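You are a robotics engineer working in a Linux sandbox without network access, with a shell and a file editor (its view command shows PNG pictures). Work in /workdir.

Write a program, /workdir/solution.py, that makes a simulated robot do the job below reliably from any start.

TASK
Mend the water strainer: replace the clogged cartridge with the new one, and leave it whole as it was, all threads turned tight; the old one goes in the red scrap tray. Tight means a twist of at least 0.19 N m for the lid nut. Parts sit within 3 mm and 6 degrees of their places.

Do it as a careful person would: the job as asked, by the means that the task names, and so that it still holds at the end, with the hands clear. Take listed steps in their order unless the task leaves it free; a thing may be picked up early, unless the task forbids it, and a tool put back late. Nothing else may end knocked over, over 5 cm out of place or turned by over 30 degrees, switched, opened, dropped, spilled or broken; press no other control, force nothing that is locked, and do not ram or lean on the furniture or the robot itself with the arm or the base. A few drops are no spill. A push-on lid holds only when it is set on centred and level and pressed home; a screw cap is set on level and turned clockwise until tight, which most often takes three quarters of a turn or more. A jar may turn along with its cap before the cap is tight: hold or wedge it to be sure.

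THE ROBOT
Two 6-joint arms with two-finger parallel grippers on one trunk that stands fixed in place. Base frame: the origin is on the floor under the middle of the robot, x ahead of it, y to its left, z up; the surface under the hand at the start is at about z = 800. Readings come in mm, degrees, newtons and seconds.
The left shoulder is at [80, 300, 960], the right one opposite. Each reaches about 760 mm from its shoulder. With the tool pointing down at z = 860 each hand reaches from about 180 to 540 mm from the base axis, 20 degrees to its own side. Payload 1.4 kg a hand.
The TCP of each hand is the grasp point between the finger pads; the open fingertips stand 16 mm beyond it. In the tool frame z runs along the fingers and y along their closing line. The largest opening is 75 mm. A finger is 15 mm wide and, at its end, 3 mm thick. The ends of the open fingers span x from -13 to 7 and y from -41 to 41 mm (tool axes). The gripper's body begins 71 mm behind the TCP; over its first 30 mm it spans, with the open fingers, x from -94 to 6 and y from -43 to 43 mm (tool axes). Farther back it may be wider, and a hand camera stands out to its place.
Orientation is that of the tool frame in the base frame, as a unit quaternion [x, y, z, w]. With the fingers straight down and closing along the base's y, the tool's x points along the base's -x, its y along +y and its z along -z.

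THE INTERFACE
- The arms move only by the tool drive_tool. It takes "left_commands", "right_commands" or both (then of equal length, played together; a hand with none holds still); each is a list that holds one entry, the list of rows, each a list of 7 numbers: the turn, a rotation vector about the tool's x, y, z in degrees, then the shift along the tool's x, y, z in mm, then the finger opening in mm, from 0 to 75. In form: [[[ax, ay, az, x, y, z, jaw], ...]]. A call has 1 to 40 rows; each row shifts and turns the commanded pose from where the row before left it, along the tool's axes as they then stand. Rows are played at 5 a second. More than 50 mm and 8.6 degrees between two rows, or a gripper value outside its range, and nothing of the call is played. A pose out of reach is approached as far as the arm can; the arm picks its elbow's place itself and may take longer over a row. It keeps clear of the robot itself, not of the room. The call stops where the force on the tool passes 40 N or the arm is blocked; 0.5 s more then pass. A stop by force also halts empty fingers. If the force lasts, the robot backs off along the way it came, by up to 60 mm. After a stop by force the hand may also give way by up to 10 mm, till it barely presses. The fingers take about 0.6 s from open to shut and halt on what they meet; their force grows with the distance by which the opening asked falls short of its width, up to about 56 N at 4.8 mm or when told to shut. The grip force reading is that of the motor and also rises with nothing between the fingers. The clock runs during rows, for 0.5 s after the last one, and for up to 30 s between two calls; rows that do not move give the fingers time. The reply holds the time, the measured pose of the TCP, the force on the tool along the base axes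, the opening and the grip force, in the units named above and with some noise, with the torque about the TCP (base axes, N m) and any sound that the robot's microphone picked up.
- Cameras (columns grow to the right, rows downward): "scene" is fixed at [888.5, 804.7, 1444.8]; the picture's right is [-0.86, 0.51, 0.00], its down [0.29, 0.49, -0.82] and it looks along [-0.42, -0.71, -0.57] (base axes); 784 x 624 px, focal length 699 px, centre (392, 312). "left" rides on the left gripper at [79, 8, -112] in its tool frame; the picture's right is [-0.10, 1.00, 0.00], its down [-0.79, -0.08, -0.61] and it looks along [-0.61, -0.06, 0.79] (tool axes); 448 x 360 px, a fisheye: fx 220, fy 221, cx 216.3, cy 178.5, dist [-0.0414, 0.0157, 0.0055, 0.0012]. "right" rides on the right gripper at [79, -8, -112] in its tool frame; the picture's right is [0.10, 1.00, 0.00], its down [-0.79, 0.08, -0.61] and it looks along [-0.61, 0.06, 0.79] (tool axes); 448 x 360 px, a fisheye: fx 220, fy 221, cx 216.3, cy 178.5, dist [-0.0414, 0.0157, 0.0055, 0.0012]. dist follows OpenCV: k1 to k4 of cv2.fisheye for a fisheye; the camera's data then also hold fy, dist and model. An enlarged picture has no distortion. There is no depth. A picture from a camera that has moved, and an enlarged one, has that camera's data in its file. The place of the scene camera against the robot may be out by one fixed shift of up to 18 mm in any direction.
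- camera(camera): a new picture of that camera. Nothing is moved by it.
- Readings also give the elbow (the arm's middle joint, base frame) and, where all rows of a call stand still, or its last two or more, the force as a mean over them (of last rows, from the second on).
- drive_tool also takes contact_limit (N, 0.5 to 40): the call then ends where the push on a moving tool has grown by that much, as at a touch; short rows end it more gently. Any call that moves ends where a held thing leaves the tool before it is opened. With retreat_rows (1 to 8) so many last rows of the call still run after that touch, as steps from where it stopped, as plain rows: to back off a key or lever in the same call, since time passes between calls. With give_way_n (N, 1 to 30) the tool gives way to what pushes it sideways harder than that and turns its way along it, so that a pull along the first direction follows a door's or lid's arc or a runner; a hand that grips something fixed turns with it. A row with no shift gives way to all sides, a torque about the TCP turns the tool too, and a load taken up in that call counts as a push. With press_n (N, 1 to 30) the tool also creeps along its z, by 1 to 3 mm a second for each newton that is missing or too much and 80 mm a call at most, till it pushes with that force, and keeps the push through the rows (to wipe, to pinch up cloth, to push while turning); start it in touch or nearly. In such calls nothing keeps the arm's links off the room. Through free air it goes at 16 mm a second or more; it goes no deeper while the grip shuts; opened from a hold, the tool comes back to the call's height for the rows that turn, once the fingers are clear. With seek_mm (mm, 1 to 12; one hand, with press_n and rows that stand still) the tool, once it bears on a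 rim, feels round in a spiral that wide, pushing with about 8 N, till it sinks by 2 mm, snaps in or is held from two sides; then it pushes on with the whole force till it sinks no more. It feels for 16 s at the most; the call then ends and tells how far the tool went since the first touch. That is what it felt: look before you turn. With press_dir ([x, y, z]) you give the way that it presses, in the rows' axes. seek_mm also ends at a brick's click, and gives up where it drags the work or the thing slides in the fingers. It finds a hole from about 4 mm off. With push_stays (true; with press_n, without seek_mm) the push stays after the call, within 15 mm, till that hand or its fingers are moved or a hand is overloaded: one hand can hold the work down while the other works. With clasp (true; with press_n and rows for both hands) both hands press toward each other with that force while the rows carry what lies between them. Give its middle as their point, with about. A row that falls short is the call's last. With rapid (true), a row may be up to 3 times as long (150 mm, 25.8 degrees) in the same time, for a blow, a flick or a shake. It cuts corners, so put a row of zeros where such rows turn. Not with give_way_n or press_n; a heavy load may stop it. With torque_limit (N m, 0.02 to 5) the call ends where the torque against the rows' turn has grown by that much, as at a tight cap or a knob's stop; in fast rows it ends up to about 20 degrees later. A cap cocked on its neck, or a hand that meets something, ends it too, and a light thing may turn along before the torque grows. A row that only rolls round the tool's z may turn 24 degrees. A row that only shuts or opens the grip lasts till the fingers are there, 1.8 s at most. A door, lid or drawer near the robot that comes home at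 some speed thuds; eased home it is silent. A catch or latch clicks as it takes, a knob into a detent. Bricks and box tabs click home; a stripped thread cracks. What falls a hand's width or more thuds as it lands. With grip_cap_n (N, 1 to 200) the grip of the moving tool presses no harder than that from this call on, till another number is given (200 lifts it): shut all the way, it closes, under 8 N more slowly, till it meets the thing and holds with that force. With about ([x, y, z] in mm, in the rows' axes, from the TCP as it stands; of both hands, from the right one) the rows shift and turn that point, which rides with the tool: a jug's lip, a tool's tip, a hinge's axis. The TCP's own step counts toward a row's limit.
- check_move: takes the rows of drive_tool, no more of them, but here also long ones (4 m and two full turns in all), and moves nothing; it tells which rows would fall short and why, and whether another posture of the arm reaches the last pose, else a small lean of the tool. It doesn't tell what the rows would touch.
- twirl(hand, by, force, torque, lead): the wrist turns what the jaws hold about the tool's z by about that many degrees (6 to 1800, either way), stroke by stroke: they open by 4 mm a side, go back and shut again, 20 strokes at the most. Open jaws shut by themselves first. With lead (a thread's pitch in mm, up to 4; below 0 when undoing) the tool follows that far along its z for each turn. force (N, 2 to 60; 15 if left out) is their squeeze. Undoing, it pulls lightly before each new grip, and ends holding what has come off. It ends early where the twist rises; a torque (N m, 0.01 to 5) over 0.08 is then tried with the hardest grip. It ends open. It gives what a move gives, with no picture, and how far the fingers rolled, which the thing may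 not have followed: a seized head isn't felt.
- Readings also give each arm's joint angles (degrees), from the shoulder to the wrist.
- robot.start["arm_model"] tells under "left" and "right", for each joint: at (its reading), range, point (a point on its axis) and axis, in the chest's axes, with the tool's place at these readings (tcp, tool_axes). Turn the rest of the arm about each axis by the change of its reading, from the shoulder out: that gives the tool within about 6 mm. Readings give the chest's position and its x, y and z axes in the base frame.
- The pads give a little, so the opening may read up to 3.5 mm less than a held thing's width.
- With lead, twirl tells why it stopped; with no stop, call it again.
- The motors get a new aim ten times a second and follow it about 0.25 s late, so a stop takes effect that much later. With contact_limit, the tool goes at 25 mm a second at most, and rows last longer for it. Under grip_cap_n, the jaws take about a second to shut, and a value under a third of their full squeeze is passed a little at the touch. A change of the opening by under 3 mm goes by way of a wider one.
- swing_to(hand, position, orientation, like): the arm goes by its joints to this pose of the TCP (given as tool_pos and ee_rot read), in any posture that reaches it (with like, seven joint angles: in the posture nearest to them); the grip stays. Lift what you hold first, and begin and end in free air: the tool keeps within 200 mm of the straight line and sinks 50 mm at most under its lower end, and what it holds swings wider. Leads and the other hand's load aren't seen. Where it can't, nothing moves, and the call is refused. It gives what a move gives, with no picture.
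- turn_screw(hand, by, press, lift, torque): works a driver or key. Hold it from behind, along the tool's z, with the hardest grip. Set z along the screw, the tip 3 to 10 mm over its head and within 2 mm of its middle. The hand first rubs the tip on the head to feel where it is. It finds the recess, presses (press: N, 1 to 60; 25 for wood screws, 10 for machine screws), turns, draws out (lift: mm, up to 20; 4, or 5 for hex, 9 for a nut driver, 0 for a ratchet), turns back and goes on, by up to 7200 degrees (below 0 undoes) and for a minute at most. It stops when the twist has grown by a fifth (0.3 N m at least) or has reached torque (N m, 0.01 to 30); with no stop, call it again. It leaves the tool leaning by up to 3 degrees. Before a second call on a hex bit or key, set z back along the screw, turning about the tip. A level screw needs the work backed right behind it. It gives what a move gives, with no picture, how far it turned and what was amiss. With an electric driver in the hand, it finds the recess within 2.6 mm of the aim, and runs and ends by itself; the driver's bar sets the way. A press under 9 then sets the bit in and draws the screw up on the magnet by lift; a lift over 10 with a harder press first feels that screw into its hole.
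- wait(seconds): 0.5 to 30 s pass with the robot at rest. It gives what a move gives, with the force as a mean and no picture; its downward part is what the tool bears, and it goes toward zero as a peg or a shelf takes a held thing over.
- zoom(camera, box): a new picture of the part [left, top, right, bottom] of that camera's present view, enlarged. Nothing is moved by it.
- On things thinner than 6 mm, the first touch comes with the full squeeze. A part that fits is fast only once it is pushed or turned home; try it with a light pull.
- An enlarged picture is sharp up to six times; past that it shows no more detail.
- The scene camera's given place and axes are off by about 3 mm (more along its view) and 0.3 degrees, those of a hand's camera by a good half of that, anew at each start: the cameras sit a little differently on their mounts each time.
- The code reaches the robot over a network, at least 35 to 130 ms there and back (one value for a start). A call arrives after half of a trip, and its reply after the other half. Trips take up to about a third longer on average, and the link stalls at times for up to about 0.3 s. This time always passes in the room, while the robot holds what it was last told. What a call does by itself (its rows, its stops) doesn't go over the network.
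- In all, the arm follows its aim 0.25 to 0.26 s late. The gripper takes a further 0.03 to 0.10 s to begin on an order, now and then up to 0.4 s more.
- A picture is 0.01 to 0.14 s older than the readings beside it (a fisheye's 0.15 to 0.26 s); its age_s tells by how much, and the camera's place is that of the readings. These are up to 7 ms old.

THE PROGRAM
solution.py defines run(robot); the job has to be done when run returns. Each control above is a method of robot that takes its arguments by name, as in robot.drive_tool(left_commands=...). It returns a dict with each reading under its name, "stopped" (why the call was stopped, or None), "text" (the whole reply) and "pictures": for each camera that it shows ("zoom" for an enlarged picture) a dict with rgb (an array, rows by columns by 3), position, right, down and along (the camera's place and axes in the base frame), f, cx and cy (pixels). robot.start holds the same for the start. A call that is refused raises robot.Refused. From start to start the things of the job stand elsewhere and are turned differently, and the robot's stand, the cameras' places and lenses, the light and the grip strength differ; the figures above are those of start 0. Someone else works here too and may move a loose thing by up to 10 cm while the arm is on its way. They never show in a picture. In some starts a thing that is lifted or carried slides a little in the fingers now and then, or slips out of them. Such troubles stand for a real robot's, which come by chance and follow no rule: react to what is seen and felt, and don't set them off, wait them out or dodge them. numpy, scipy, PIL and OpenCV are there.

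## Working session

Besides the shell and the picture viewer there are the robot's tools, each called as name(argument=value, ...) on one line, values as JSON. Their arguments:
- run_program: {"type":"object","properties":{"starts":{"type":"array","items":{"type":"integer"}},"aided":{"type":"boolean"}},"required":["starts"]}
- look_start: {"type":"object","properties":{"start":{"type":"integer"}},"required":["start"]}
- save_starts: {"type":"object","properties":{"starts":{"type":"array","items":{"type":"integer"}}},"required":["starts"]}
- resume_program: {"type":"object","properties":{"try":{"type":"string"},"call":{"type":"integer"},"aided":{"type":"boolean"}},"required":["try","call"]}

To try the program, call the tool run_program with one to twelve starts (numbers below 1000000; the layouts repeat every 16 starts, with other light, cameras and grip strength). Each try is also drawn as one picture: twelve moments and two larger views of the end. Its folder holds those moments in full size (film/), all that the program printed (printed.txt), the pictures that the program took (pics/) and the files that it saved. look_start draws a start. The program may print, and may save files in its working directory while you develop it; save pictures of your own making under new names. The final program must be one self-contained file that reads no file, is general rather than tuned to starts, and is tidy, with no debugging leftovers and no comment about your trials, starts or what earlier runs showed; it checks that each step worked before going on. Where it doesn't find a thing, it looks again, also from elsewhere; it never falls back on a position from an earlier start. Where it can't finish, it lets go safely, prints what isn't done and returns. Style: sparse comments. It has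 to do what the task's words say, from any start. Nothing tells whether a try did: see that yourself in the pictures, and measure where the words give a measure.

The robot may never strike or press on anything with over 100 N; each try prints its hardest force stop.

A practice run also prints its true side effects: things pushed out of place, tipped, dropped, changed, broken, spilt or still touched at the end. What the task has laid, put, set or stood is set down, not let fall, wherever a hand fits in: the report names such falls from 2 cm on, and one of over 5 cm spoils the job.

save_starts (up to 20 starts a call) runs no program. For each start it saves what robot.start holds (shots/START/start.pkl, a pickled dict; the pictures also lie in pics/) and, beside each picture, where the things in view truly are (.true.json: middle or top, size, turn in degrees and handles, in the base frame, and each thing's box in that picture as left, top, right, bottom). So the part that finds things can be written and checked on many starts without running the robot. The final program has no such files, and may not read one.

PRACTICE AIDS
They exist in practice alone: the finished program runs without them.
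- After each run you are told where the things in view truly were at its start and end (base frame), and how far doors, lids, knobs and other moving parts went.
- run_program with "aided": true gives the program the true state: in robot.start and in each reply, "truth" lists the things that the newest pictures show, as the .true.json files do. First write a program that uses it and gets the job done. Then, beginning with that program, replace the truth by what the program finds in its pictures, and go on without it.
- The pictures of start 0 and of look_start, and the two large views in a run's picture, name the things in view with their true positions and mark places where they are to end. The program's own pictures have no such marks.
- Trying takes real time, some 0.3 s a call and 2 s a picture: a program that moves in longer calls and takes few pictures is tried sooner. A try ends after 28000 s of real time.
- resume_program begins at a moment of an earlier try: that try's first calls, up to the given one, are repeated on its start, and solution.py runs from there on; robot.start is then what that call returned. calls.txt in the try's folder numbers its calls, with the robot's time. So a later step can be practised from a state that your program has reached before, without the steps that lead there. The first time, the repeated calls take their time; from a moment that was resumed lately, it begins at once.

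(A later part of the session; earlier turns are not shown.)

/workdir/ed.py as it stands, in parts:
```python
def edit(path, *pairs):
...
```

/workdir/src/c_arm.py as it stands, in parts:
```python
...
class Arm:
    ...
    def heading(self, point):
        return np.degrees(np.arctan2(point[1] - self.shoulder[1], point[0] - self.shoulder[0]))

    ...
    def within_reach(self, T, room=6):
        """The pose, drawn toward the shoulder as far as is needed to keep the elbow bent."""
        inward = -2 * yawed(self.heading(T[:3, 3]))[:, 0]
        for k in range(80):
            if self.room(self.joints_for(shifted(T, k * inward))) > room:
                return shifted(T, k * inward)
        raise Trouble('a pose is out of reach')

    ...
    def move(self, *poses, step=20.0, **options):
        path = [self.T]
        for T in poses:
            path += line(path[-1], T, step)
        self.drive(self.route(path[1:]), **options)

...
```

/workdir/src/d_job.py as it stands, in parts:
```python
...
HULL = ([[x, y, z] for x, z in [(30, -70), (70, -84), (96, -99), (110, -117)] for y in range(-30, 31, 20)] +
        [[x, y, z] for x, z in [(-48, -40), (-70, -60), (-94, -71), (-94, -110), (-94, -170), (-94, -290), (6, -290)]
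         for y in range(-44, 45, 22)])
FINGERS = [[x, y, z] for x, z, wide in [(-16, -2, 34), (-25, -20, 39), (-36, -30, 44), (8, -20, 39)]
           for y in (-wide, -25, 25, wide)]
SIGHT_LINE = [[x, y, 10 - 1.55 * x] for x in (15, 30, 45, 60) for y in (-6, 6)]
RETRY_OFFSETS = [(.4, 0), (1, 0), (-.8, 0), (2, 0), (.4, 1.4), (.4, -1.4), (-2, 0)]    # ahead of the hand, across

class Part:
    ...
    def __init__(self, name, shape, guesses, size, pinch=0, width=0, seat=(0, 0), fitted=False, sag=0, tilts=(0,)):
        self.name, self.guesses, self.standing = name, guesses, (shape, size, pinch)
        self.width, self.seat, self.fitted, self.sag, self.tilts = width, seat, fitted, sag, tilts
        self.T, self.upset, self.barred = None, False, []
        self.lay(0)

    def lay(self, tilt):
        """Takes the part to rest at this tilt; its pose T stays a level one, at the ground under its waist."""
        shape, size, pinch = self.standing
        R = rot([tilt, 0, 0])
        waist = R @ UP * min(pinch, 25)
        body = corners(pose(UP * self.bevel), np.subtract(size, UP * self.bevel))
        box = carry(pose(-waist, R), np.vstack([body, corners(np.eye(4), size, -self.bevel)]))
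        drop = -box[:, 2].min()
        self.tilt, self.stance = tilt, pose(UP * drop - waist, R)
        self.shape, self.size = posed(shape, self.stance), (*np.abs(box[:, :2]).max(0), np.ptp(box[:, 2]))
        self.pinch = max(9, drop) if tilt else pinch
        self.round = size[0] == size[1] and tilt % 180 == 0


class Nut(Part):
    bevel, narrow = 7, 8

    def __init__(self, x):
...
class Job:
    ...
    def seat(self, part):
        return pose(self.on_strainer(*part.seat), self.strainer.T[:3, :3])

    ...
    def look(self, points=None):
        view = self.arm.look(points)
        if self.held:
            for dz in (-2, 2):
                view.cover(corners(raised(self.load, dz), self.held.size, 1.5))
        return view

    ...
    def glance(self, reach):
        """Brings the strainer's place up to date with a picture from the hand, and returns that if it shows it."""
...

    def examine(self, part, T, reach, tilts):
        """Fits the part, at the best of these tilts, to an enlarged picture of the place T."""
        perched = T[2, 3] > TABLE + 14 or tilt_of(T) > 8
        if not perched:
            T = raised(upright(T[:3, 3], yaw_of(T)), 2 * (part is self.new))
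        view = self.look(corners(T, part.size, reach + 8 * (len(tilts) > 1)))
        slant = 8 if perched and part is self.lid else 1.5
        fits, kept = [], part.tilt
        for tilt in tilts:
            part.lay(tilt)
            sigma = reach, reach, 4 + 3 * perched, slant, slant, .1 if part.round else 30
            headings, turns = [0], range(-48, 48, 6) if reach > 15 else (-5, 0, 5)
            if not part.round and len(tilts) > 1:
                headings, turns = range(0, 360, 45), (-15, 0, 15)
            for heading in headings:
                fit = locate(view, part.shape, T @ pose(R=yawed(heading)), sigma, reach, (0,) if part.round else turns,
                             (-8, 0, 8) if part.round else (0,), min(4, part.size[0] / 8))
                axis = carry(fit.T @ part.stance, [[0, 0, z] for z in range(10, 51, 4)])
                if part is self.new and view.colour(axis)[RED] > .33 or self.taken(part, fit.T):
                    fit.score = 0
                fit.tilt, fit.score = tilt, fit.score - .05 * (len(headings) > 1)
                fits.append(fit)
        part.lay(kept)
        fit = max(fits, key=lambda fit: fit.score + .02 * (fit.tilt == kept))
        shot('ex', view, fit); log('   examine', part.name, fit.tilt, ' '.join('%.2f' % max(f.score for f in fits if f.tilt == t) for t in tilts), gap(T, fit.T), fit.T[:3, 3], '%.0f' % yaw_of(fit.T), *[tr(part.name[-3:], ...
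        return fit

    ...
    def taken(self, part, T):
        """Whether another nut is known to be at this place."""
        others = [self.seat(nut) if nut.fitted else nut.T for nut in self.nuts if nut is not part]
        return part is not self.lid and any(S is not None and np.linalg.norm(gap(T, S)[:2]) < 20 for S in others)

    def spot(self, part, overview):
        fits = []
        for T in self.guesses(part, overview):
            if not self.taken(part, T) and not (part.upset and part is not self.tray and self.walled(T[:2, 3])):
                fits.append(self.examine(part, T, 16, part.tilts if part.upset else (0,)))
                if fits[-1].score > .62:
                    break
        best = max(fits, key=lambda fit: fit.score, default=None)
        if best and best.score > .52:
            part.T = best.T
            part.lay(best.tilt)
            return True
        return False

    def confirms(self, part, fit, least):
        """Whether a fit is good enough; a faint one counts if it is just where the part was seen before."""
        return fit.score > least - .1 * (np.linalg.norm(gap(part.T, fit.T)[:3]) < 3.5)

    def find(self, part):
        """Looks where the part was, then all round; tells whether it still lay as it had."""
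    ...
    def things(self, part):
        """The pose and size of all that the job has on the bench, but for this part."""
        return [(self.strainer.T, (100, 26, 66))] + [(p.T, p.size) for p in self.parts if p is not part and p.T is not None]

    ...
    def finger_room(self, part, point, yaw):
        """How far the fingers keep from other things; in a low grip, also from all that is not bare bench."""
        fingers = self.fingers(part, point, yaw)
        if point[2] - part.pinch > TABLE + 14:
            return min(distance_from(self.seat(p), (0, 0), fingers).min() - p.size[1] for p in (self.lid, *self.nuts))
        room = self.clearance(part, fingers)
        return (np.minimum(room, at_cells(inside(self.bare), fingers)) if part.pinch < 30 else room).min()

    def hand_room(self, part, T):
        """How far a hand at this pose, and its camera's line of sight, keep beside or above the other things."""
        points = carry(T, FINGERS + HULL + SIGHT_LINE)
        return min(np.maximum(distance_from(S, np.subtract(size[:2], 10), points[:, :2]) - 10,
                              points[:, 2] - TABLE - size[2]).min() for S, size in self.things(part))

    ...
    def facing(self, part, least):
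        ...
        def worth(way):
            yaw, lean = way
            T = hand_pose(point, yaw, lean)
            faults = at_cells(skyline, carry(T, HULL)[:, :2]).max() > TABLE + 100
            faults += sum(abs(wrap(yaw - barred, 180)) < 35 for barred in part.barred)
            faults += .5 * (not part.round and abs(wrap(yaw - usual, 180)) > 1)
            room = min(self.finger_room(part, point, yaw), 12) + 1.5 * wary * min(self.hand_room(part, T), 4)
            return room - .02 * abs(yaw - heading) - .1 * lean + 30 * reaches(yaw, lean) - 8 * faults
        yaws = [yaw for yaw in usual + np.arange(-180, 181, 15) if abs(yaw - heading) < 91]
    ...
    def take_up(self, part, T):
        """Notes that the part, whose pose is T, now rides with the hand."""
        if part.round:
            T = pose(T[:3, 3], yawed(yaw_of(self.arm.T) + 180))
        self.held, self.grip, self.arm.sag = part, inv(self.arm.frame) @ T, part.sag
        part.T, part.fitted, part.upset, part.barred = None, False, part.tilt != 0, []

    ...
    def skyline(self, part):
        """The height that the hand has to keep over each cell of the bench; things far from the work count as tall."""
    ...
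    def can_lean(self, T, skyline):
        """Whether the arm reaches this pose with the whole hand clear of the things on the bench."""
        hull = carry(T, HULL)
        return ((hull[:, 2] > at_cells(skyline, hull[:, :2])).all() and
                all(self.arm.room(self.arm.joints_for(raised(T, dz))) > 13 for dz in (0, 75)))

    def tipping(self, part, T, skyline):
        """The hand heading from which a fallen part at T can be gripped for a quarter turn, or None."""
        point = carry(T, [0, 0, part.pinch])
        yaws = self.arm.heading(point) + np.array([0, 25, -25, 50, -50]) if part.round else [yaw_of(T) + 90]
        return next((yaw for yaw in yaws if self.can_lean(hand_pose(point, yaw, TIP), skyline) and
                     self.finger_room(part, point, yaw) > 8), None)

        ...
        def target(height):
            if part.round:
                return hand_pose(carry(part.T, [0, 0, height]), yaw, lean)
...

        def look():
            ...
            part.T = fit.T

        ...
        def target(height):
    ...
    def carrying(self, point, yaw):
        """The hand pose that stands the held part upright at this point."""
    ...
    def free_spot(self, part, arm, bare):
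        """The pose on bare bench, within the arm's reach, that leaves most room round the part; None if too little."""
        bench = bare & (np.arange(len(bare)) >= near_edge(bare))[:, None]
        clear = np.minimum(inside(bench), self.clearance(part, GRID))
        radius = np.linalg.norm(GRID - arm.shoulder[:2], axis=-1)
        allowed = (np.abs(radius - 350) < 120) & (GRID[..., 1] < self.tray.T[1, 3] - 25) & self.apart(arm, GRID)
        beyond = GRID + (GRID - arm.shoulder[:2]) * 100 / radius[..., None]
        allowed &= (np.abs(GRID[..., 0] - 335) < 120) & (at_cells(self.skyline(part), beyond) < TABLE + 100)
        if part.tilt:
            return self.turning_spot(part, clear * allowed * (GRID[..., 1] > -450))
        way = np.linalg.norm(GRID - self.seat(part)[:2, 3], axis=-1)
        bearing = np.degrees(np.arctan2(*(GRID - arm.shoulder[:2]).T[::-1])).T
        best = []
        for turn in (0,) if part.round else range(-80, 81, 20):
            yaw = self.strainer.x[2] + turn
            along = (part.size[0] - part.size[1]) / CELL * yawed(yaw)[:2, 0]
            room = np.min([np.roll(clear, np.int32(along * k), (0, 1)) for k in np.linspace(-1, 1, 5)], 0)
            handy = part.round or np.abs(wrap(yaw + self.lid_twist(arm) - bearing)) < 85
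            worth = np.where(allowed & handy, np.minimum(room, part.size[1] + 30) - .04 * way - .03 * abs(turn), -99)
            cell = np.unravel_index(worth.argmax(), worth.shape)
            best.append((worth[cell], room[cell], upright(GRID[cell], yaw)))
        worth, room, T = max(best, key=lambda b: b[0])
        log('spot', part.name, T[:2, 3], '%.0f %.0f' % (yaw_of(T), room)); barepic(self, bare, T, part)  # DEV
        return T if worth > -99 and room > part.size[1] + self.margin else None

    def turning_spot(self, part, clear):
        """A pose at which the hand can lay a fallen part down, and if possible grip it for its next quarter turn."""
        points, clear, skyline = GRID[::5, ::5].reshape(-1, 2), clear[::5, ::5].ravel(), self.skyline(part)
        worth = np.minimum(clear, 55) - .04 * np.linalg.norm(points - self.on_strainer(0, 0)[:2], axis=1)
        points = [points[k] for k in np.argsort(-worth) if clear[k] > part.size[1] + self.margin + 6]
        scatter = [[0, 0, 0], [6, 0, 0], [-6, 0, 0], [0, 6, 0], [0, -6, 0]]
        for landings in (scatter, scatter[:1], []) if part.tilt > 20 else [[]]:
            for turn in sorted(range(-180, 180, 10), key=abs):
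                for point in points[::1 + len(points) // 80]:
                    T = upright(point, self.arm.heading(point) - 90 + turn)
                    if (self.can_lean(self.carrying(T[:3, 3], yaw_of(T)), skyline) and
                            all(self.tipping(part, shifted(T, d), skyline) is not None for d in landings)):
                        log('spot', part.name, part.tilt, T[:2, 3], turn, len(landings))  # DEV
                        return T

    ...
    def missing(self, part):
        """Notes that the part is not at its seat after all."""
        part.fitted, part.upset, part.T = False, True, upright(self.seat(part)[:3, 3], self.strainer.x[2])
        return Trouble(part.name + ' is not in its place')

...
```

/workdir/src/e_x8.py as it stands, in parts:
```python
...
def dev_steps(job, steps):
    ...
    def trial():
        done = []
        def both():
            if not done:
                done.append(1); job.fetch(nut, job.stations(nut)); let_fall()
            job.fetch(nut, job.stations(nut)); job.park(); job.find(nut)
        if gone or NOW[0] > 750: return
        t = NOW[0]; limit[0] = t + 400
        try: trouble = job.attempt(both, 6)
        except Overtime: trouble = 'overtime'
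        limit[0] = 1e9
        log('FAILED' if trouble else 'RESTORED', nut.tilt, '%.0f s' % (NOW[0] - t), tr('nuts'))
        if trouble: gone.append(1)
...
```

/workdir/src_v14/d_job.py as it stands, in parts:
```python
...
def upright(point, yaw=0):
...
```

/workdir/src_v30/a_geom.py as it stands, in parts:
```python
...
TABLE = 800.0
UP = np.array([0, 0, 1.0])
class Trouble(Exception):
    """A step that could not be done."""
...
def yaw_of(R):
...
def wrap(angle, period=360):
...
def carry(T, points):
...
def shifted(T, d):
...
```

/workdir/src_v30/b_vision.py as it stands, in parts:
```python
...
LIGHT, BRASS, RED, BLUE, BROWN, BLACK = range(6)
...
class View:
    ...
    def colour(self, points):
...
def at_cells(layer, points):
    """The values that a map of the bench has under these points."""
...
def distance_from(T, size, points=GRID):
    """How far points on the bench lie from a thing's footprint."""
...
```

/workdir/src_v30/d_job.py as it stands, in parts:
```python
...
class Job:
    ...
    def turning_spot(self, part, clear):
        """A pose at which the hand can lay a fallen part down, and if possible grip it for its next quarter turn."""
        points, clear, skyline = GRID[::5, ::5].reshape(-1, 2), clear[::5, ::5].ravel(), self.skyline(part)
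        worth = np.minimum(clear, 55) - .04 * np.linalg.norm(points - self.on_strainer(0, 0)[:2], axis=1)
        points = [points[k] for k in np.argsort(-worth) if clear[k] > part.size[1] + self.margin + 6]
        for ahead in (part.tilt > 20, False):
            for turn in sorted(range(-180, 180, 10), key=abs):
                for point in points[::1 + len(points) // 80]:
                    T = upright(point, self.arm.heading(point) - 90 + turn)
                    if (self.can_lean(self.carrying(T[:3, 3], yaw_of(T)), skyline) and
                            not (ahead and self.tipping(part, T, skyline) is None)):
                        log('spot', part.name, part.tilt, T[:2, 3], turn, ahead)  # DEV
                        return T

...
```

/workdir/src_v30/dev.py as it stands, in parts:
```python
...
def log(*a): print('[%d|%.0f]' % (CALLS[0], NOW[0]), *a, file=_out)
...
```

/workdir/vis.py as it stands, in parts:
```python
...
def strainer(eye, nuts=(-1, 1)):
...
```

View /workdir/v/a.png

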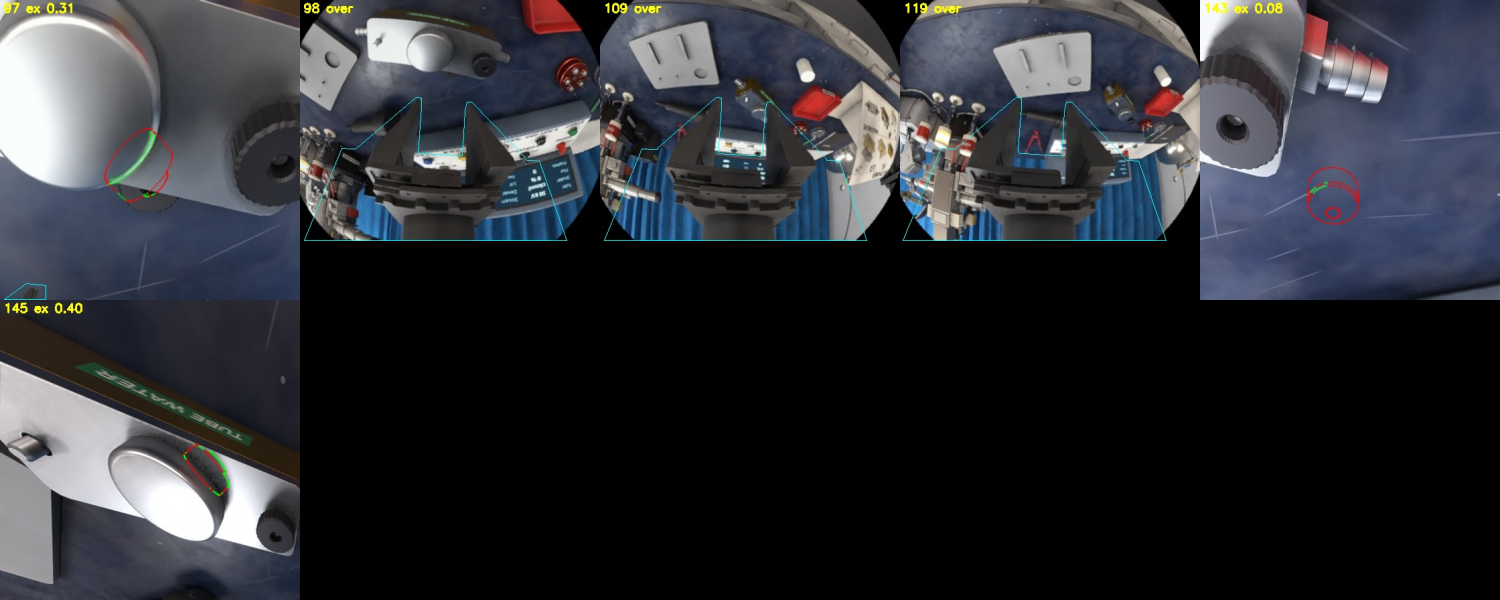

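```bash
cd /workdir; grep -n "def cover(" -A8 src/b_vision.py; grep -n "^def locate" -A62 src/b_vision.py | grep -n -i "score\|shows\|seen" ; grep -n "def corners" -A4 src/*.py; sed -n '/def examine/,/def guesses/p' src/d_job.py | tail -8 | cut -c1-140; sed -n '/def pick/,/def fetch/p' src/d_job.py | cut -c1-130
```

```text
49:    def cover(self, points):
50-        u = np.clip(self.project(points), -5e3, 5e3)
51-        cv2.fillConvexPoly(self.mask, cv2.convexHull(np.int32(u)), 1)
52-
53-    def cover_fingers(self, T, jaw):
54-        sections = [(17, (-7, 5), (-1.5, 4)), (-20, (-25, 8), (-1.5, 14)), (-60, (-70, 9), (-1.5, 34))]
55-        for s in (-1, 1):
56-            self.cover(carry(T, [[x, s * (jaw / 2 + y), z] for z, xs, ys in sections for x in xs for y in ys]))
57-        self.cover(carry(T, [[x, y, z] for x in (-90, -40, 8) for y in (-72, -36, 0, 36, 72) for z in (-62, -150)]))
3:334-    return max((refine(view, shape, S, T, sigma) for S in starts), key=lambda fit: fit.score)
34:365-    score = sum(cv2.filter2D(g * shown / (np.hypot(*slopes) + .06), -1, -sign * ring * way / r / ring.sum())
36:367-    peaks = (score == cv2.dilate(score, np.ones((11, 11)))) & (score > .15)
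38:369-    return list(GRID[peaks][np.argsort(.0015 * way - score[peaks])][:keep])
src/b_vision.py:245:def corners(T, size, margin=0):
src/b_vision.py-246-    hx, hy = size[0] + margin, size[1] + margin
src/b_vision.py-247-    return carry(T, [[x, y, z] for x in (-hx, hx) for y in (-hy, hy) for z in (0, size[2])])
src/b_vision.py-248-
src/b_vision.py-249-
                fit.tilt, fit.score = tilt, fit.score - .05 * (len(headings) > 1)
                fits.append(fit)
        part.lay(kept)
        fit = max(fits, key=lambda fit: fit.score + .02 * (fit.tilt == kept))
        shot('ex', view, fit); log('   examine', part.name, fit.tilt, ' '.join('%.2f' % max(f.score for f in fits if f.tilt == t) for t in t
        return fit

    def guesses(self, part, overview):
    def pick(self, part, later):
        """Picks the part up as it lies, if possible with an arm that also reaches its later poses."""
        def target(height):
            if part.round:
                return hand_pose(carry(part.T, [0, 0, height]), yaw, lean)
            return part.T @ hand_pose([0, 0, height], twist, lean)

        def look():
            fit = self.examine(part, part.T, 10, [part.tilt])
            if not self.confirms(part, fit, .45):
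                raise Trouble(part.name + ' is not where it was')
            part.T = fit.T

        if part.T is None:
            self.find(part)
        for _ in range(6):
            fallen = part.tilt and part is not self.old
            arm, lean = self.choose(part, [part.T, raised(part.T, 30)], [TURNING_SIDE] if fallen else later)
            self.use(arm)
            yaw = None
            if fallen and part.T[2, 3] < TABLE + 14:
                yaw = self.tipping(part, part.T, self.skyline(part))
            yaw, lean = self.facing(part, lean) if yaw is None else (yaw, TIP)
            twist = yaw - yaw_of(part.T)
            log('pick', part.name, part.tilt, lean, '%.0f' % wrap(yaw - arm.heading(part.T[:3, 3])))  # DEV
            self.travel(target(max(LEVEL - part.T[2, 3], part.size[2] + 30)), jaw=part.width + 26)
            if self.find(part):
                arm.move(arm.within_reach(target(part.size[2] + 20), 2), step=12)
                if self.find(part):
                    break
                part.barred.append(yaw)
        else:
            raise Trouble(part.name + ' is not where it was')
        arm.move(target(part.pinch + 1), step=8)
        try:
            self.settle_on(lambda: target(part.pinch), look)
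        except Trouble:
            part.barred.append(yaw)
            for finger in self.fingers(part, part.T[:3, 3], yaw) if arm.force[2] > 8 else ():
                self.bare &= np.linalg.norm(GRID - finger, axis=-1) > 5
            raise
        self.shut_on(part)
        T = part.T if tilt_of(part.T) > 5 else pose(part.T[:3, 3], yawed(yaw_of(part.T)))
        if lean == TIP or part.tilt == 45 and abs(wrap(twist - 90, 180)) < 1:
            T = pose(T[:3, 3], yawed(yaw - 90 if part.round else yaw_of(T))) @ part.stance
            part.lay(max(15, part.tilt - QUARTER))
            T = T @ inv(part.stance)
        self.take_up(part, T)
        self.rise()

    def fetch(self, part, later):
```

```bash
cd /workdir; grep -n "^def refine" -A42 src/b_vision.py | cut -c1-150; sed -n 328,335p src/b_vision.py
```

```text
296:def refine(view, shape, T, prior, sigma, widths=(3, 2, 1.5, 1, .7, .5, .4, .4)):
297-    """Pulls the shape's edges onto the picture's; sigma says how far it may stray from the prior."""
298-    stiffness = 1 / np.array(sigma, float) ** 2
299-    for k, width in enumerate(widths):
300-        if k % 3 == 0:
301-            E = shape(carry(inv(T), view.eye))
302-        P, u, n = in_picture(view, E, T)
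303-        px = view.scale(P)
304-        w = np.maximum(width * px, 1.2)
305-        offsets = np.linspace(-2, 2, 33) * w[:, None]
306-        U = u[:, None] + offsets[..., None] * n[:, None]
307-        g = np.zeros(offsets.shape)
308-        for layer in set(E[:, 9].astype(int)):
309-            m = E[:, 9] == layer
310-            half = .75 * n[m, None]
311-            g[m] = sample(view.layers[layer], U[m] - half) - sample(view.layers[layer], U[m] + half)
312-        g = np.maximum(signed(g, E[:, 10:11]), 0)
313-        best = np.arange(len(g)), (g ** 2 * np.exp(-.5 * (offsets / w[:, None]) ** 2)).argmax(1)
314-        peak = g ** 3 * (np.abs(offsets - offsets[best][:, None]) <= np.maximum(1.5, w / 4)[:, None]) + 1e-12
315-        d = (peak * offsets).sum(1) / peak.sum(1)
316-        shown = view.shows(u)
317-        trust = shown * g[best] ** 2 / (g[best] ** 2 + .06 ** 2)
318-        moves = [np.broadcast_to(a, P.shape) for a in np.eye(3)] + [np.radians(np.cross(a, P - T[:3, 3])) for a in np.eye(3)]
319-        J = np.array([((view.project(P + .1 * m) - u) * n).sum(1) * 10 for m in moves]).T
320-        pull, x = gap(T, prior), np.zeros(6)
321-        for _ in range(4):
322-            weight = trust / (1 + ((d - J @ x) / (.6 * w)) ** 2) / (3 * w) ** 2
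323-            spread = inv(J.T @ (J * weight[:, None]) + np.diag(stiffness))
324-            x = spread @ (J.T @ (weight * d) + stiffness * pull)
325-        T = pose(T[:3, 3] + x[:3], rot(x[3:]) @ T[:3, :3])
326-    hits = trust * np.exp(-.5 * ((d - J @ x) / np.maximum(.5 * px, 1)) ** 2)
327-    fit = Fit(T, hits.sum() / max(shown.sum(), .4 * len(shown), 1), spread)
328-    fit.__dict__.update(u=u, hits=hits, res=(d - J @ x) / px, E=E, J=J, px=px, n=n, P=P, weight=weight)  # DEV
329-    return fit
330-
331-
332-def locate(view, shape, T, sigma, reach, turns=(0,), lifts=(0,), step=2.5):
333-    starts = candidates(view, shape, T, reach, turns, lifts, step) + [T]
334-    return max((refine(view, shape, S, T, sigma) for S in starts), key=lambda fit: fit.score)
335-
336-
337-# ---------------------------------------------------------------- searching the bench
338-
    fit.__dict__.update(u=u, hits=hits, res=(d - J @ x) / px, E=E, J=J, px=px, n=n, P=P, weight=weight)  # DEV
    return fit


def locate(view, shape, T, sigma, reach, turns=(0,), lifts=(0,), step=2.5):
    starts = candidates(view, shape, T, reach, turns, lifts, step) + [T]
    return max((refine(view, shape, S, T, sigma) for S in starts), key=lambda fit: fit.score)
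```

```bash
cd /workdir; python3 - <<'E'
from ed import edit
edit('d_job.py',
"SIGHT_LINE = [[x, y, 10 - 1.55 * x] for x in (15, 30, 45, 60) for y in (-6, 6)]\n",
"SCATTER = [[0, 0, 0], [6, 0, 0], [-6, 0, 0], [0, 6, 0], [0, -6, 0]]\n",
"self.T, self.upset, self.barred = None, False, []", "self.T, self.upset, self.seen, self.barred = None, False, False, []",
"    def examine(self, part, T, reach, tilts):",
'''    def screened(self, eye, T):
        """Whether the strainer hides a thing on the bench at T from a camera at this point."""
        ray = np.linspace(T[:3, 3] + 10 * UP, eye, 50)
        blocked = (distance_from(self.strainer.T, (70, 26), ray[:, :2]) == 0) & (ray[:, 2] < TABLE + 56)
        return T[2, 3] < TABLE + 14 and blocked.any()

    def examine(self, part, T, reach, tilts):''',
"""                if part is self.new and view.colour(axis)[RED] > .33 or self.taken(part, fit.T):
""", """                if (part is self.new and view.colour(axis)[RED] > .33 or self.taken(part, fit.T) or
                        part in self.nuts and self.screened(view.eye, fit.T)):
""",
"        fit = max(fits, key=lambda fit: fit.score + .02 * (fit.tilt == kept))\n",
"""        # From low down the two ends of a part look much alike.
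        doubt = .15 if view.eye[2] < TABLE + 100 else .02
        fit = max(fits, key=lambda fit: fit.score + doubt * (fit.tilt == kept))
""",
"            part.T = best.T\n", "            part.T, part.seen = best.T, True\n",
"                part.T = fit.T\n                part.lay(fit.tilt)", "                part.T, part.seen = fit.T, True\n                part.lay(fit.tilt)",
'''        """How far a hand at this pose, and its camera's line of sight, keep beside or above the other things."""
        points = carry(T, FINGERS + HULL + SIGHT_LINE)''',
'''        """How far a hand at this pose keeps beside or above the other things."""
        points = carry(T, FINGERS + HULL)''',
"            faults += .5 * (not part.round and abs(wrap(yaw - usual, 180)) > 1)\n",
"            faults += .5 * (not part.round and abs(wrap(yaw - usual, 180)) > 1)\n            faults += wary * self.screened(carry(T, arm.lens.eye), part.T)\n",
"            faults = at_cells(skyline, carry(T, HULL)[:, :2]).max() > TABLE + 100\n            faults += sum(abs(wrap(yaw - barred, 180)) < 35 for barred in part.barred)\n",
"            faults = part.failures(yaw) + (at_cells(skyline, carry(T, HULL)[:, :2]).max() > TABLE + 100)\n",
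"        self.round = size[0] == size[1] and tilt % 180 == 0\n",
'''        self.round = size[0] == size[1] and tilt % 180 == 0

    def failures(self, yaw):
        """How many grips from about this hand heading have gone wrong where the part lies."""
        return sum(abs(wrap(yaw - barred, 180)) < 35 for barred in self.barred)
''',
"part.T, part.fitted, part.upset, part.barred = None, False, part.tilt != 0, []",
"part.T, part.fitted, part.upset, part.seen, part.barred = None, False, part.tilt != 0, False, []",
"                     self.finger_room(part, point, yaw) > 8), None)",
"                     self.finger_room(part, point, yaw) > 8 and part.failures(yaw) < 2), None)",
("            if not self.confirms(part, fit, .45):", "        if part.T is None:\n            self.find(part)\n        for _ in range(6)"),
'''            if self.confirms(part, fit, .45):
                part.T = fit.T
            elif not hidden:
                raise Trouble(part.name + ' is not where it was')

''',
"                yaw = self.tipping(part, part.T, self.skyline(part))\n",
"""                skyline = self.skyline(part)
                yaws = (self.tipping(part, shifted(part.T, d), skyline) for d in SCATTER)
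                yaw = next((yaw for yaw in yaws if yaw is not None), None)
""",
"""            if self.find(part):
                arm.move(arm.within_reach(target(part.size[2] + 20), 2), step=12)
""", """            hidden = part.upset and part.seen and self.screened(carry(target(part.pinch), arm.lens.eye), part.T)
            if hidden:
                self.glance(12)
                look()
                part.seen = False
                break
            if self.find(part):
                arm.move(arm.within_reach(target(part.size[2] + 20), 2), step=12)
""",
"        arm.move(target(part.pinch + 1), step=8)\n        try:\n", "        try:\n            arm.move(target(part.pinch + 1), step=8)\n",
("        scatter = [[0, 0, 0]", "                        log('spot'"),
'''        for ahead in (part.tilt > 20, False):
            for turn in sorted(range(-180, 180, 10), key=abs):
                for point in points[::1 + len(points) // 80]:
                    T = upright(point, self.arm.heading(point) - 90 + turn)
                    if (self.can_lean(self.carrying(T[:3, 3], yaw_of(T)), skyline) and
                            not (ahead and self.tipping(part, T, skyline) is None)):
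''', "turn, len(landings))  # DEV", "turn, ahead)  # DEV",
"        part.fitted, part.upset, part.T = False, True, upright(self.seat(part)[:3, 3], self.strainer.x[2])\n",
"        part.fitted, part.upset, part.T = False, True, upright(self.seat(part)[:3, 3], self.strainer.x[2])\n")
E
sed -n '/def pick/,/def fetch/p' src/d_job.py | cut -c1-130; ./mk.sh d_job.py e_x8.py; (python3 mock.py 2 & python3 mock.py 3; wait) 2>&1 | tail -3 | cut -c1-200; grep "TROUBLE\|RESTORED\|FAILED\|pick" /tmp/mock/2/out.txt | cut -c1-140 | head -20
```

```text
    def pick(self, part, later):
        """Picks the part up as it lies, if possible with an arm that also reaches its later poses."""
        def target(height):
            if part.round:
                return hand_pose(carry(part.T, [0, 0, height]), yaw, lean)
            return part.T @ hand_pose([0, 0, height], twist, lean)

        def look():
            fit = self.examine(part, part.T, 10, [part.tilt])
            if self.confirms(part, fit, .45):
                part.T = fit.T
            elif not hidden:
                raise Trouble(part.name + ' is not where it was')

        if part.T is None:
            self.find(part)
        for _ in range(6):
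            fallen = part.tilt and part is not self.old
            arm, lean = self.choose(part, [part.T, raised(part.T, 30)], [TURNING_SIDE] if fallen else later)
            self.use(arm)
            yaw = None
            if fallen and part.T[2, 3] < TABLE + 14:
                skyline = self.skyline(part)
                yaws = (self.tipping(part, shifted(part.T, d), skyline) for d in SCATTER)
                yaw = next((yaw for yaw in yaws if yaw is not None), None)
            yaw, lean = self.facing(part, lean) if yaw is None else (yaw, TIP)
            twist = yaw - yaw_of(part.T)
            log('pick', part.name, part.tilt, lean, '%.0f' % wrap(yaw - arm.heading(part.T[:3, 3])))  # DEV
            self.travel(target(max(LEVEL - part.T[2, 3], part.size[2] + 30)), jaw=part.width + 26)
            hidden = part.upset and part.seen and self.screened(carry(target(part.pinch), arm.lens.eye), part.T)
            if hidden:
                self.glance(12)
                look()
                part.seen = False
                break
            if self.find(part):
                arm.move(arm.within_reach(target(part.size[2] + 20), 2), step=12)
                if self.find(part):
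                    break
                part.barred.append(yaw)
        else:
            raise Trouble(part.name + ' is not where it was')
        try:
            arm.move(target(part.pinch + 1), step=8)
            self.settle_on(lambda: target(part.pinch), look)
        except Trouble:
            part.barred.append(yaw)
            for finger in self.fingers(part, part.T[:3, 3], yaw) if arm.force[2] > 8 else ():
                self.bare &= np.linalg.norm(GRID - finger, axis=-1) > 5
            raise
        self.shut_on(part)
        T = part.T if tilt_of(part.T) > 5 else pose(part.T[:3, 3], yawed(yaw_of(part.T)))
        if lean == TIP or part.tilt == 45 and abs(wrap(twist - 90, 180)) < 1:
            T = pose(T[:3, 3], yawed(yaw - 90 if part.round else yaw_of(T))) @ part.stance
            part.lay(max(15, part.tilt - QUARTER))
            T = T @ inv(part.stance)
        self.take_up(part, T)
        self.rise()

    def fetch(self, part, later):
FALL 1 77.9008727077071
The strainer is mended.
3 t 313 calls 231 leaflet 99 {-1: [-1, 0.0]} {'lid': [-0.0, 0.0, 42.0], 'old': [181.0, 12.0, 8.0], 'new': [182.0, 79.0, 0.0], 1: [119.0, -82.0, 0.0], -1: [-56.0, 0.0, 50.0]} troubles 5
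[79|142] pick a nut 0 10 0
[90|156] TROUBLE Trouble('let fall') let_fall:1939 < both:1944
[93|158] pick a nut 0 10 -60
[99|165] TROUBLE Trouble('a nut is not where it was') look:1427 < settle_on:1351 < pick:1459 < fetch:1478 < both:1945
[105|171] pick a nut 0 10 -60
[121|194] RESTORED 0 52 s 
[121|194] pick a nut 0 10 -0
[132|209] TROUBLE Trouble('let fall') let_fall:1939 < both:1944
[135|210] pick a nut 0 25 -75
[154|235] RESTORED 0 41 s 
[154|235] pick a nut 0 10 -0
[167|251] TROUBLE Trouble('let fall') let_fall:1939 < both:1944
[170|253] pick a nut 0 25 -75
[189|278] RESTORED 0 43 s 
[189|278] pick a nut 0 10 0
[200|292] TROUBLE Trouble('let fall') let_fall:1939 < both:1944
[203|294] pick a nut 0 25 -75
[222|321] RESTORED 0 43 s 
```

```bash
cd /workdir; python3 - <<'E'
from ed import edit
edit('d_job.py',
("    def screened(self, eye, T):", "        return T[2, 3] < TABLE + 14 and blocked"),
'''    def screened(self, eye, T, height=4):
        """Whether the strainer hides a thing on the bench at T, up to this height, from a camera at `eye`."""
        ray = np.linspace(T[:3, 3] + height * UP, eye, 50)
        blocked = (distance_from(self.strainer.T, (70, 26), ray[:, :2]) == 0) & (ray[:, 2] < TABLE + 52)
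''',
"part in self.nuts and self.screened(view.eye, fit.T)):", "part.upset and self.screened(view.eye, fit.T, part.size[2])):",
("            hidden = part.upset and part.seen", "                arm.move(arm.within_reach(target(part.size[2] + 20)"),
'''            hidden = part.upset and self.screened(carry(target(part.pinch), arm.lens.eye), part.T)
            if hidden and (part.seen or self.find(part)):
                self.glance(12)
                look()
                part.seen = False
                break
            if not hidden and self.find(part):
''')
E
sed -i 's/NOW\[0\] > 750/NOW[0] > 520/; s/t + 400/t + 300/' src/e_x8.py; ./mk.sh d_job.py e_x8.py; python3 mock.py 2 2>&1 | tail -1 | cut -c1-200; grep "TROUBLE\|RESTORED\|FAILED\|pick" /tmp/mock/2/out.txt | cut -c1-140 | head -6
```

```text
2 t 313 calls 215 leaflet 99 {-1: [-1, 0.0]} {'lid': [0.0, 0.0, 42.0], 'old': [178.0, 36.0, 8.0], 'new': [37.0, -150.0, 0.0], 1: [12.0, -86.0, 0.0], -1: [-56.0, -0.0, 50.0]} troubles 4
[79|142] pick a nut 0 10 0
[90|156] TROUBLE Trouble('let fall') let_fall:1939 < both:1944
[93|158] pick a nut 0 10 -60
[110|181] RESTORED 0 38 s 
[110|181] pick a nut 0 10 0
[123|197] TROUBLE Trouble('let fall') let_fall:1939 < both:1944
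```

run_program(starts=[321,322,324,326,334], aided=true)

```text
start 321: the program ran to its end; ended at 610 s after 366 calls; force stops 1, the hardest at 40 N; side effects: none; picture: runs/032_start321/film.png
truly, at the start (base frame, mm): strainer body middle [436.0, -58.0, 830.0], turned -61.0 degrees; new cartridge middle [543.0, -93.0, 825.0], turned 14.0 degrees; strainer lid middle [436.0, -58.0, 854.0], turned -61.0 degrees; lid nut middle [409.0, -9.0, 858.0], turned -61.0 degrees; lid nut middle [463.0, -107.0, 858.0], turned -61.0 degrees; red scrap tray top [511.0, 146.0, 804.0], turned -94.0 degrees; strainer leaflet middle [465.0, 450.0, 933.0], turned -85.0 degrees; scrap tray middle [511.0, 146.0, 815.0], turned -94.0 degrees; spares board middle [463.0, -309.0, 810.0], turned -94.0 degrees; silver sample puck middle [670.0, 300.0, 812.0], turned -90.0 degrees; red sample puck middle [660.0, 190.0, 812.0], turned -90.0 degrees; table top drawer middle [486.0, 425.0, 646.0], slid to 0.0 (shut 0.0, open 340.0)
truly, at the end (base frame, mm): strainer body middle [436.0, -58.0, 830.0], turned -61.0 degrees; new cartridge middle [543.0, -93.0, 825.0], turned 14.0 degrees; strainer lid middle [436.0, -58.0, 854.0], turned -61.0 degrees; lid nut middle [409.0, -9.0, 858.0], turned -61.0 degrees; lid nut middle [350.0, 72.0, 808.0], turned 126.0 degrees; red scrap tray top [511.0, 146.0, 804.0], turned -94.0 degrees; spares board middle [463.0, -309.0, 810.0], turned -94.0 degrees; strainer leaflet middle [465.0, 450.0, 933.0], turned -85.0 degrees; scrap tray middle [511.0, 146.0, 815.0], turned -94.0 degrees; x-ray lamp middle [614.0, -550.0, 885.0], turned -90.0 degrees; left shutter lamp middle [652.0, -473.0, 885.0], turned -90.0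 degrees
truly, parts that move: table top drawer slides from 0 (shut) to 340 (open) mm: 0 at the start, 0 to 0 on the way, 0 at the end; right shutter button slides from 0 (shut) to 3 (open) mm: -0 at the start, -0 to -0 on the way, -0 at the end; scan button slides from 0 (shut) to 3 (open) mm: -0 at the start, -0 to -0 on the way, -0 at the end; cold stream switch turns from 0 (shut) to 90 (open) degrees: 90 at the start, 90 to 90 on the way, 90 at the end; voltage dial turns from 0 (shut) to 270 (open) degrees: 270 at the start, 270 to 270 on the way, 270 at the end; left shutter button slides from 0 (shut) to 3 (open) mm: -0 at the start, -0 to -0 on the way, -0 at the end; x-ray off button slides from 0 (shut) to 3 (open) mm: -0 at the start, -0 to -0 on the way, -0 at the end; generator selector turns from 0 (shut) to 90 (open) degrees: 90 at the start, 90 to 90 on the way, 90 at the end
The strainer is mended.

start 322: the program ran to its end; ended at 453 s after 255 calls; force stops 0; side effects: none; picture: runs/032_start322/film.png
truly, at the start (base frame, mm): strainer body middle [441.0, -23.0, 830.0], turned -125.0 degrees; new cartridge middle [297.0, 33.0, 825.0], turned 166.0 degrees; strainer lid middle [441.0, -23.0, 854.0], turned -125.0 degrees; lid nut middle [474.0, 23.0, 858.0], turned -125.0 degrees; lid nut middle [409.0, -68.0, 858.0], turned -125.0 degrees; red scrap tray top [405.0, 155.0, 804.0], turned -90.0 degrees; scrap tray middle [405.0, 155.0, 815.0], turned -90.0 degrees; spares board middle [366.0, -258.0, 810.0], turned -73.0 degrees; white sample pin middle [540.0, 183.0, 831.0], turned -90.0 degrees; strainer leaflet middle [365.0, 448.0, 933.0], turned -92.0 degrees; yellow sample pin middle [548.0, 207.0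, 831.0], turned -90.0 degrees; red sample pin middle [560.0, 169.0, 831.0], turned -90.0 degrees; red sample puck middle [560.0, 190.0, 812.0], turned -90.0 degrees; green sample pin middle [572.0, 207.0, 831.0], turned -90.0 degrees; blue sample pin middle [580.0, 183.0, 831.0], turned -90.0 degrees; green sample pin middle [570.0, 279.0, 831.0], turned -90.0 degrees
truly, at the end (base frame, mm): strainer body middle [441.0, -23.0, 830.0], turned -125.0 degrees; new cartridge middle [297.0, 33.0, 825.0], turned 166.0 degrees; strainer lid middle [441.0, -23.0, 854.0], turned -125.0 degrees; lid nut middle [473.0, 23.0, 858.0], turned -125.0 degrees; lid nut middle [517.0, 4.0, 812.0], turned 56.0 degrees; red scrap tray top [405.0, 155.0, 804.0], turned -90.0 degrees; strainer leaflet middle [365.0, 448.0, 933.0], turned -92.0 degrees; spares board middle [366.0, -258.0, 810.0], turned -73.0 degrees; scrap tray middle [405.0, 155.0, 815.0], turned -90.0 degrees; left shutter lamp middle [552.0, -473.0, 885.0], turned -90.0 degrees; x-ray lamp middle [513.0, -550.0, 885.0], turned -90.0 degrees; tool head middle [555.0, -254.0, 825.0], turned 147.0 degrees; yellow sample pin middle [548.0, 207.0, 831.0], turned -90.0 degrees; white sample pin middle [540.0, 183.0, 831.0], turned -90.0 degrees; green sample pin middle [570.0, 279.0, 831.0], turned -90.0 degrees; silver sample puck middle [570.0, 300.0, 812.0], turned -90.0 degrees
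truly, parts that move: right shutter button slides from 0 (shut) to 3 (open) mm: -0 at the start, -0 to -0 on the way, -0 at the end; left shutter button slides from 0 (shut) to 3 (open) mm: -0 at the start, -0 to -0 on the way, -0 at the end; scan button slides from 0 (shut) to 3 (open) mm: -0 at the start, -0 to -0 on the way, -0 at the end; x-ray off button slides from 0 (shut) to 3 (open) mm: -0 at the start, -0 to -0 on the way, -0 at the end
The strainer is mended.

start 324: the program ran to its end; ended at 635 s after 378 calls; force stops 0; side effects: none; picture: runs/032_start324/film.png
truly, at the start (base frame, mm): strainer body middle [462.0, -107.0, 830.0], turned -99.0 degrees; new cartridge middle [312.0, -47.0, 825.0], turned -160.0 degrees; strainer lid middle [462.0, -107.0, 854.0], turned -99.0 degrees; lid nut middle [470.0, -52.0, 858.0], turned -99.0 degrees; lid nut middle [453.0, -162.0, 858.0], turned -99.0 degrees; red scrap tray top [371.0, 102.0, 804.0], turned -97.0 degrees; strainer leaflet middle [361.0, 402.0, 933.0], turned -96.0 degrees; scrap tray middle [371.0, 102.0, 815.0], turned -97.0 degrees; spares board middle [392.0, -352.0, 810.0], turned -89.0 degrees; x-ray lamp middle [513.0, -600.0, 885.0], turned -90.0 degrees; green sample pin middle [570.0, 229.0, 831.0], turned -90.0 degrees; left shutter lamp middle [552.0, -523.0, 885.0], turned -90.0 degrees; silver sample puck middle [570.0, 250.0, 812.0], turned -90.0 degrees; yellow sample pin middle [548.0, 157.0, 831.0], turned -90.0 degrees; right shutter lamp middle [498.0, -676.0, 885.0], turned -90.0 degrees; white sample pin middle [540.0, 133.0, 831.0], turned -90.0 degrees
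truly, at the end (base frame, mm): strainer body middle [462.0, -107.0, 830.0], turned -99.0 degrees; new cartridge middle [309.0, -49.0, 825.0], turned -161.0 degrees; strainer lid middle [462.0, -107.0, 854.0], turned -99.0 degrees; lid nut middle [470.0, -52.0, 858.0], turned -99.0 degrees; lid nut middle [383.0, -51.0, 808.0], turned 74.0 degrees; red scrap tray top [371.0, 102.0, 804.0], turned -97.0 degrees; strainer leaflet middle [361.0, 402.0, 933.0], turned -96.0 degrees; spares board middle [392.0, -352.0, 810.0], turned -89.0 degrees; scrap tray middle [371.0, 102.0, 815.0], turned -97.0 degrees; tool head middle [555.0, -304.0, 825.0], turned 147.0 degrees; left shutter lamp middle [552.0, -523.0, 885.0], turned -90.0 degrees; green sample pin middle [570.0, 229.0, 831.0], turned -90.0 degrees; yellow sample pin middle [548.0, 157.0, 831.0], turned -90.0 degrees; x-ray lamp middle [513.0, -600.0, 885.0], turned -90.0 degrees; silver sample puck middle [570.0, 250.0, 812.0], turned -90.0 degrees; white sample pin middle [540.0, 133.0, 831.0], turned -90.0 degrees
truly, parts that move: table top drawer slides from 0 (shut) to 340 (open) mm: 0 at the start, 0 to 0 on the way, 0 at the end; right shutter button slides from 0 (shut) to 3 (open) mm: -0 at the start, -0 to -0 on the way, -0 at the end; left shutter button slides from 0 (shut) to 3 (open) mm: -0 at the start, -0 to -0 on the way, -0 at the end; scan button slides from 0 (shut) to 3 (open) mm: -0 at the start, -0 to -0 on the way, -0 at the end; voltage dial turns from 0 (shut) to 270 (open) degrees: 270 at the start, 270 to 270 on the way, 270 at the end; x-ray off button slides from 0 (shut) to 3 (open) mm: -0 at the start, -0 to -0 on the way, -0 at the end; cold stream switch turns from 0 (shut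) to 90 (open) degrees: 90 at the start, 90 to 90 on the way, 90 at the end
The strainer is mended.

start 326: the program ran to its end; ended at 523 s after 270 calls; force stops 0; side effects: strainer nut1 on the floor; picture: runs/032_start326/film.png
truly, at the start (base frame, mm): strainer body middle [430.0, 13.0, 830.0], turned -109.0 degrees; new cartridge middle [527.0, -182.0, 825.0], turned 171.0 degrees; strainer lid middle [430.0, 13.0, 854.0], turned -109.0 degrees; lid nut middle [448.0, 65.0, 858.0], turned -109.0 degrees; lid nut middle [411.0, -40.0, 858.0], turned -109.0 degrees; red scrap tray top [415.0, 208.0, 804.0], turned -88.0 degrees; scrap tray middle [415.0, 208.0, 815.0], turned -88.0 degrees; spares board middle [403.0, -239.0, 810.0], turned -82.0 degrees; white sample pin middle [590.0, 234.0, 831.0], turned -90.0 degrees; tool head middle [605.0, -204.0, 825.0], turned 147.0 degrees; red sample pin middle [610.0, 219.0, 831.0], turned -90.0 degrees; yellow sample pin middle [598.0, 257.0, 831.0], turned -90.0 degrees; red sample puck middle [610.0, 240.0, 812.0], turned -90.0 degrees; blue sample pin middle [630.0, 234.0, 831.0], turned -90.0 degrees; green sample pin middle [622.0, 257.0, 831.0], turned -90.0 degrees
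truly, at the end (base frame, mm): strainer body middle [430.0, 13.0, 830.0], turned -109.0 degrees; new cartridge middle [527.0, -182.0, 825.0], turned 171.0 degrees; strainer lid middle [430.0, 13.0, 854.0], turned -109.0 degrees; lid nut middle [448.0, 65.0, 858.0], turned -109.0 degrees; lid nut middle [321.0, -479.0, 8.0], turned -169.0 degrees; red scrap tray top [415.0, 208.0, 804.0], turned -88.0 degrees; spares board middle [403.0, -239.0, 810.0], turned -82.0 degrees; scrap tray middle [415.0, 208.0, 815.0], turned -88.0 degrees; strainer leaflet middle [409.0, 513.0, 933.0], turned -92.0 degrees; x-ray lamp middle [564.0, -500.0, 885.0], turned -90.0 degrees; left shutter lamp middle [602.0, -423.0, 885.0], turned -90.0 degrees; right shutter lamp middle [549.0, -576.0, 885.0], turned -90.0 degrees; white sample pin middle [590.0, 234.0, 831.0], turned -90.0 degrees; yellow sample pin middle [598.0, 257.0, 831.0], turned -90.0 degrees; red sample pin middle [610.0, 219.0, 831.0], turned -90.0 degrees; green sample pin middle [620.0, 329.0, 831.0], turned -90.0 degrees
truly, parts that move: right shutter button slides from 0 (shut) to 3 (open) mm: -0 at the start, -0 to -0 on the way, -0 at the end; scan button slides from 0 (shut) to 3 (open) mm: -0 at the start, -0 to -0 on the way, -0 at the end; left shutter button slides from 0 (shut) to 3 (open) mm: -0 at the start, -0 to -0 on the way, -0 at the end; x-ray off button slides from 0 (shut) to 3 (open) mm: -0 at the start, -0 to -0 on the way, -0 at the end; left mirror knob turns from -150 (shut) to 150 (open) degrees: 0 at the start, 0 to 0 on the way, 0 at the end
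The strainer is mended.
While clearing away: something is in the way of a nut
While clearing away: something is in the way of a nut

start 334: the program ran to its end; ended at 449 s after 252 calls; force stops 0; side effects: none; picture: runs/032_start334/film.png
truly, at the start (base frame, mm): strainer body middle [375.0, 6.0, 830.0], turned -107.0 degrees; new cartridge middle [464.0, 20.0, 825.0], turned 3.0 degrees; strainer lid middle [375.0, 6.0, 854.0], turned -107.0 degrees; lid nut middle [392.0, 60.0, 858.0], turned -107.0 degrees; lid nut middle [359.0, -47.0, 858.0], turned -107.0 degrees; red scrap tray top [341.0, 218.0, 804.0], turned -91.0 degrees; spares board middle [383.0, -274.0, 810.0], turned -103.0 degrees; left shutter lamp middle [552.0, -423.0, 885.0], turned -90.0 degrees; tool head middle [555.0, -204.0, 825.0], turned 147.0 degrees; x-ray lamp middle [514.0, -500.0, 885.0], turned -90.0 degrees; scrap tray middle [341.0, 218.0, 815.0], turned -91.0 degrees; right shutter lamp middle [499.0, -576.0, 885.0], turned -90.0 degrees; left mirror knob middle [640.0, -437.0, 1039.0], turned to 0.0 degrees (shut -150.0, open 150.0); scan button middle [688.0, -100.0, 863.0], slid to -0.0 (shut 0.0, open 3.0); white sample pin middle [540.0, 234.0, 831.0], turned -90.0 degrees; red sample pin middle [560.0, 219.0, 831.0], turned -90.0 degrees
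truly, at the end (base frame, mm): strainer body middle [375.0, 6.0, 830.0], turned -107.0 degrees; new cartridge middle [464.0, 20.0, 825.0], turned 3.0 degrees; strainer lid middle [375.0, 6.0, 854.0], turned -107.0 degrees; lid nut middle [392.0, 60.0, 858.0], turned -107.0 degrees; lid nut middle [430.0, 47.0, 808.0], turned 82.0 degrees; red scrap tray top [341.0, 218.0, 804.0], turned -91.0 degrees; spares board middle [383.0, -274.0, 810.0], turned -103.0 degrees; scrap tray middle [341.0, 218.0, 815.0], turned -91.0 degrees; strainer leaflet middle [371.0, 513.0, 933.0], turned -91.0 degrees; left shutter lamp middle [552.0, -423.0, 885.0], turned -90.0 degrees; x-ray lamp middle [514.0, -500.0, 885.0], turned -90.0 degrees; white sample pin middle [540.0, 234.0, 831.0], turned -90.0 degrees; right shutter lamp middle [499.0, -576.0, 885.0], turned -90.0 degrees; yellow sample pin middle [548.0, 257.0, 831.0], turned -90.0 degrees; green sample pin middle [570.0, 329.0, 831.0], turned -90.0 degrees; red sample pin middle [560.0, 219.0, 831.0], turned -90.0 degrees
truly, parts that move: left mirror knob turns from -150 (shut) to 150 (open) degrees: 0 at the start, 0 to 0 on the way, 0 at the end; scan button slides from 0 (shut) to 3 (open) mm: -0 at the start, -0 to -0 on the way, -0 at the end; right shutter button slides from 0 (shut) to 3 (open) mm: -0 at the start, -0 to -0 on the way, -0 at the end; left shutter button slides from 0 (shut) to 3 (open) mm: -0 at the start, -0 to -0 on the way, -0 at the end; voltage dial turns from 0 (shut) to 270 (open) degrees: 270 at the start, 270 to 270 on the way, 270 at the end
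The strainer is mended.
```

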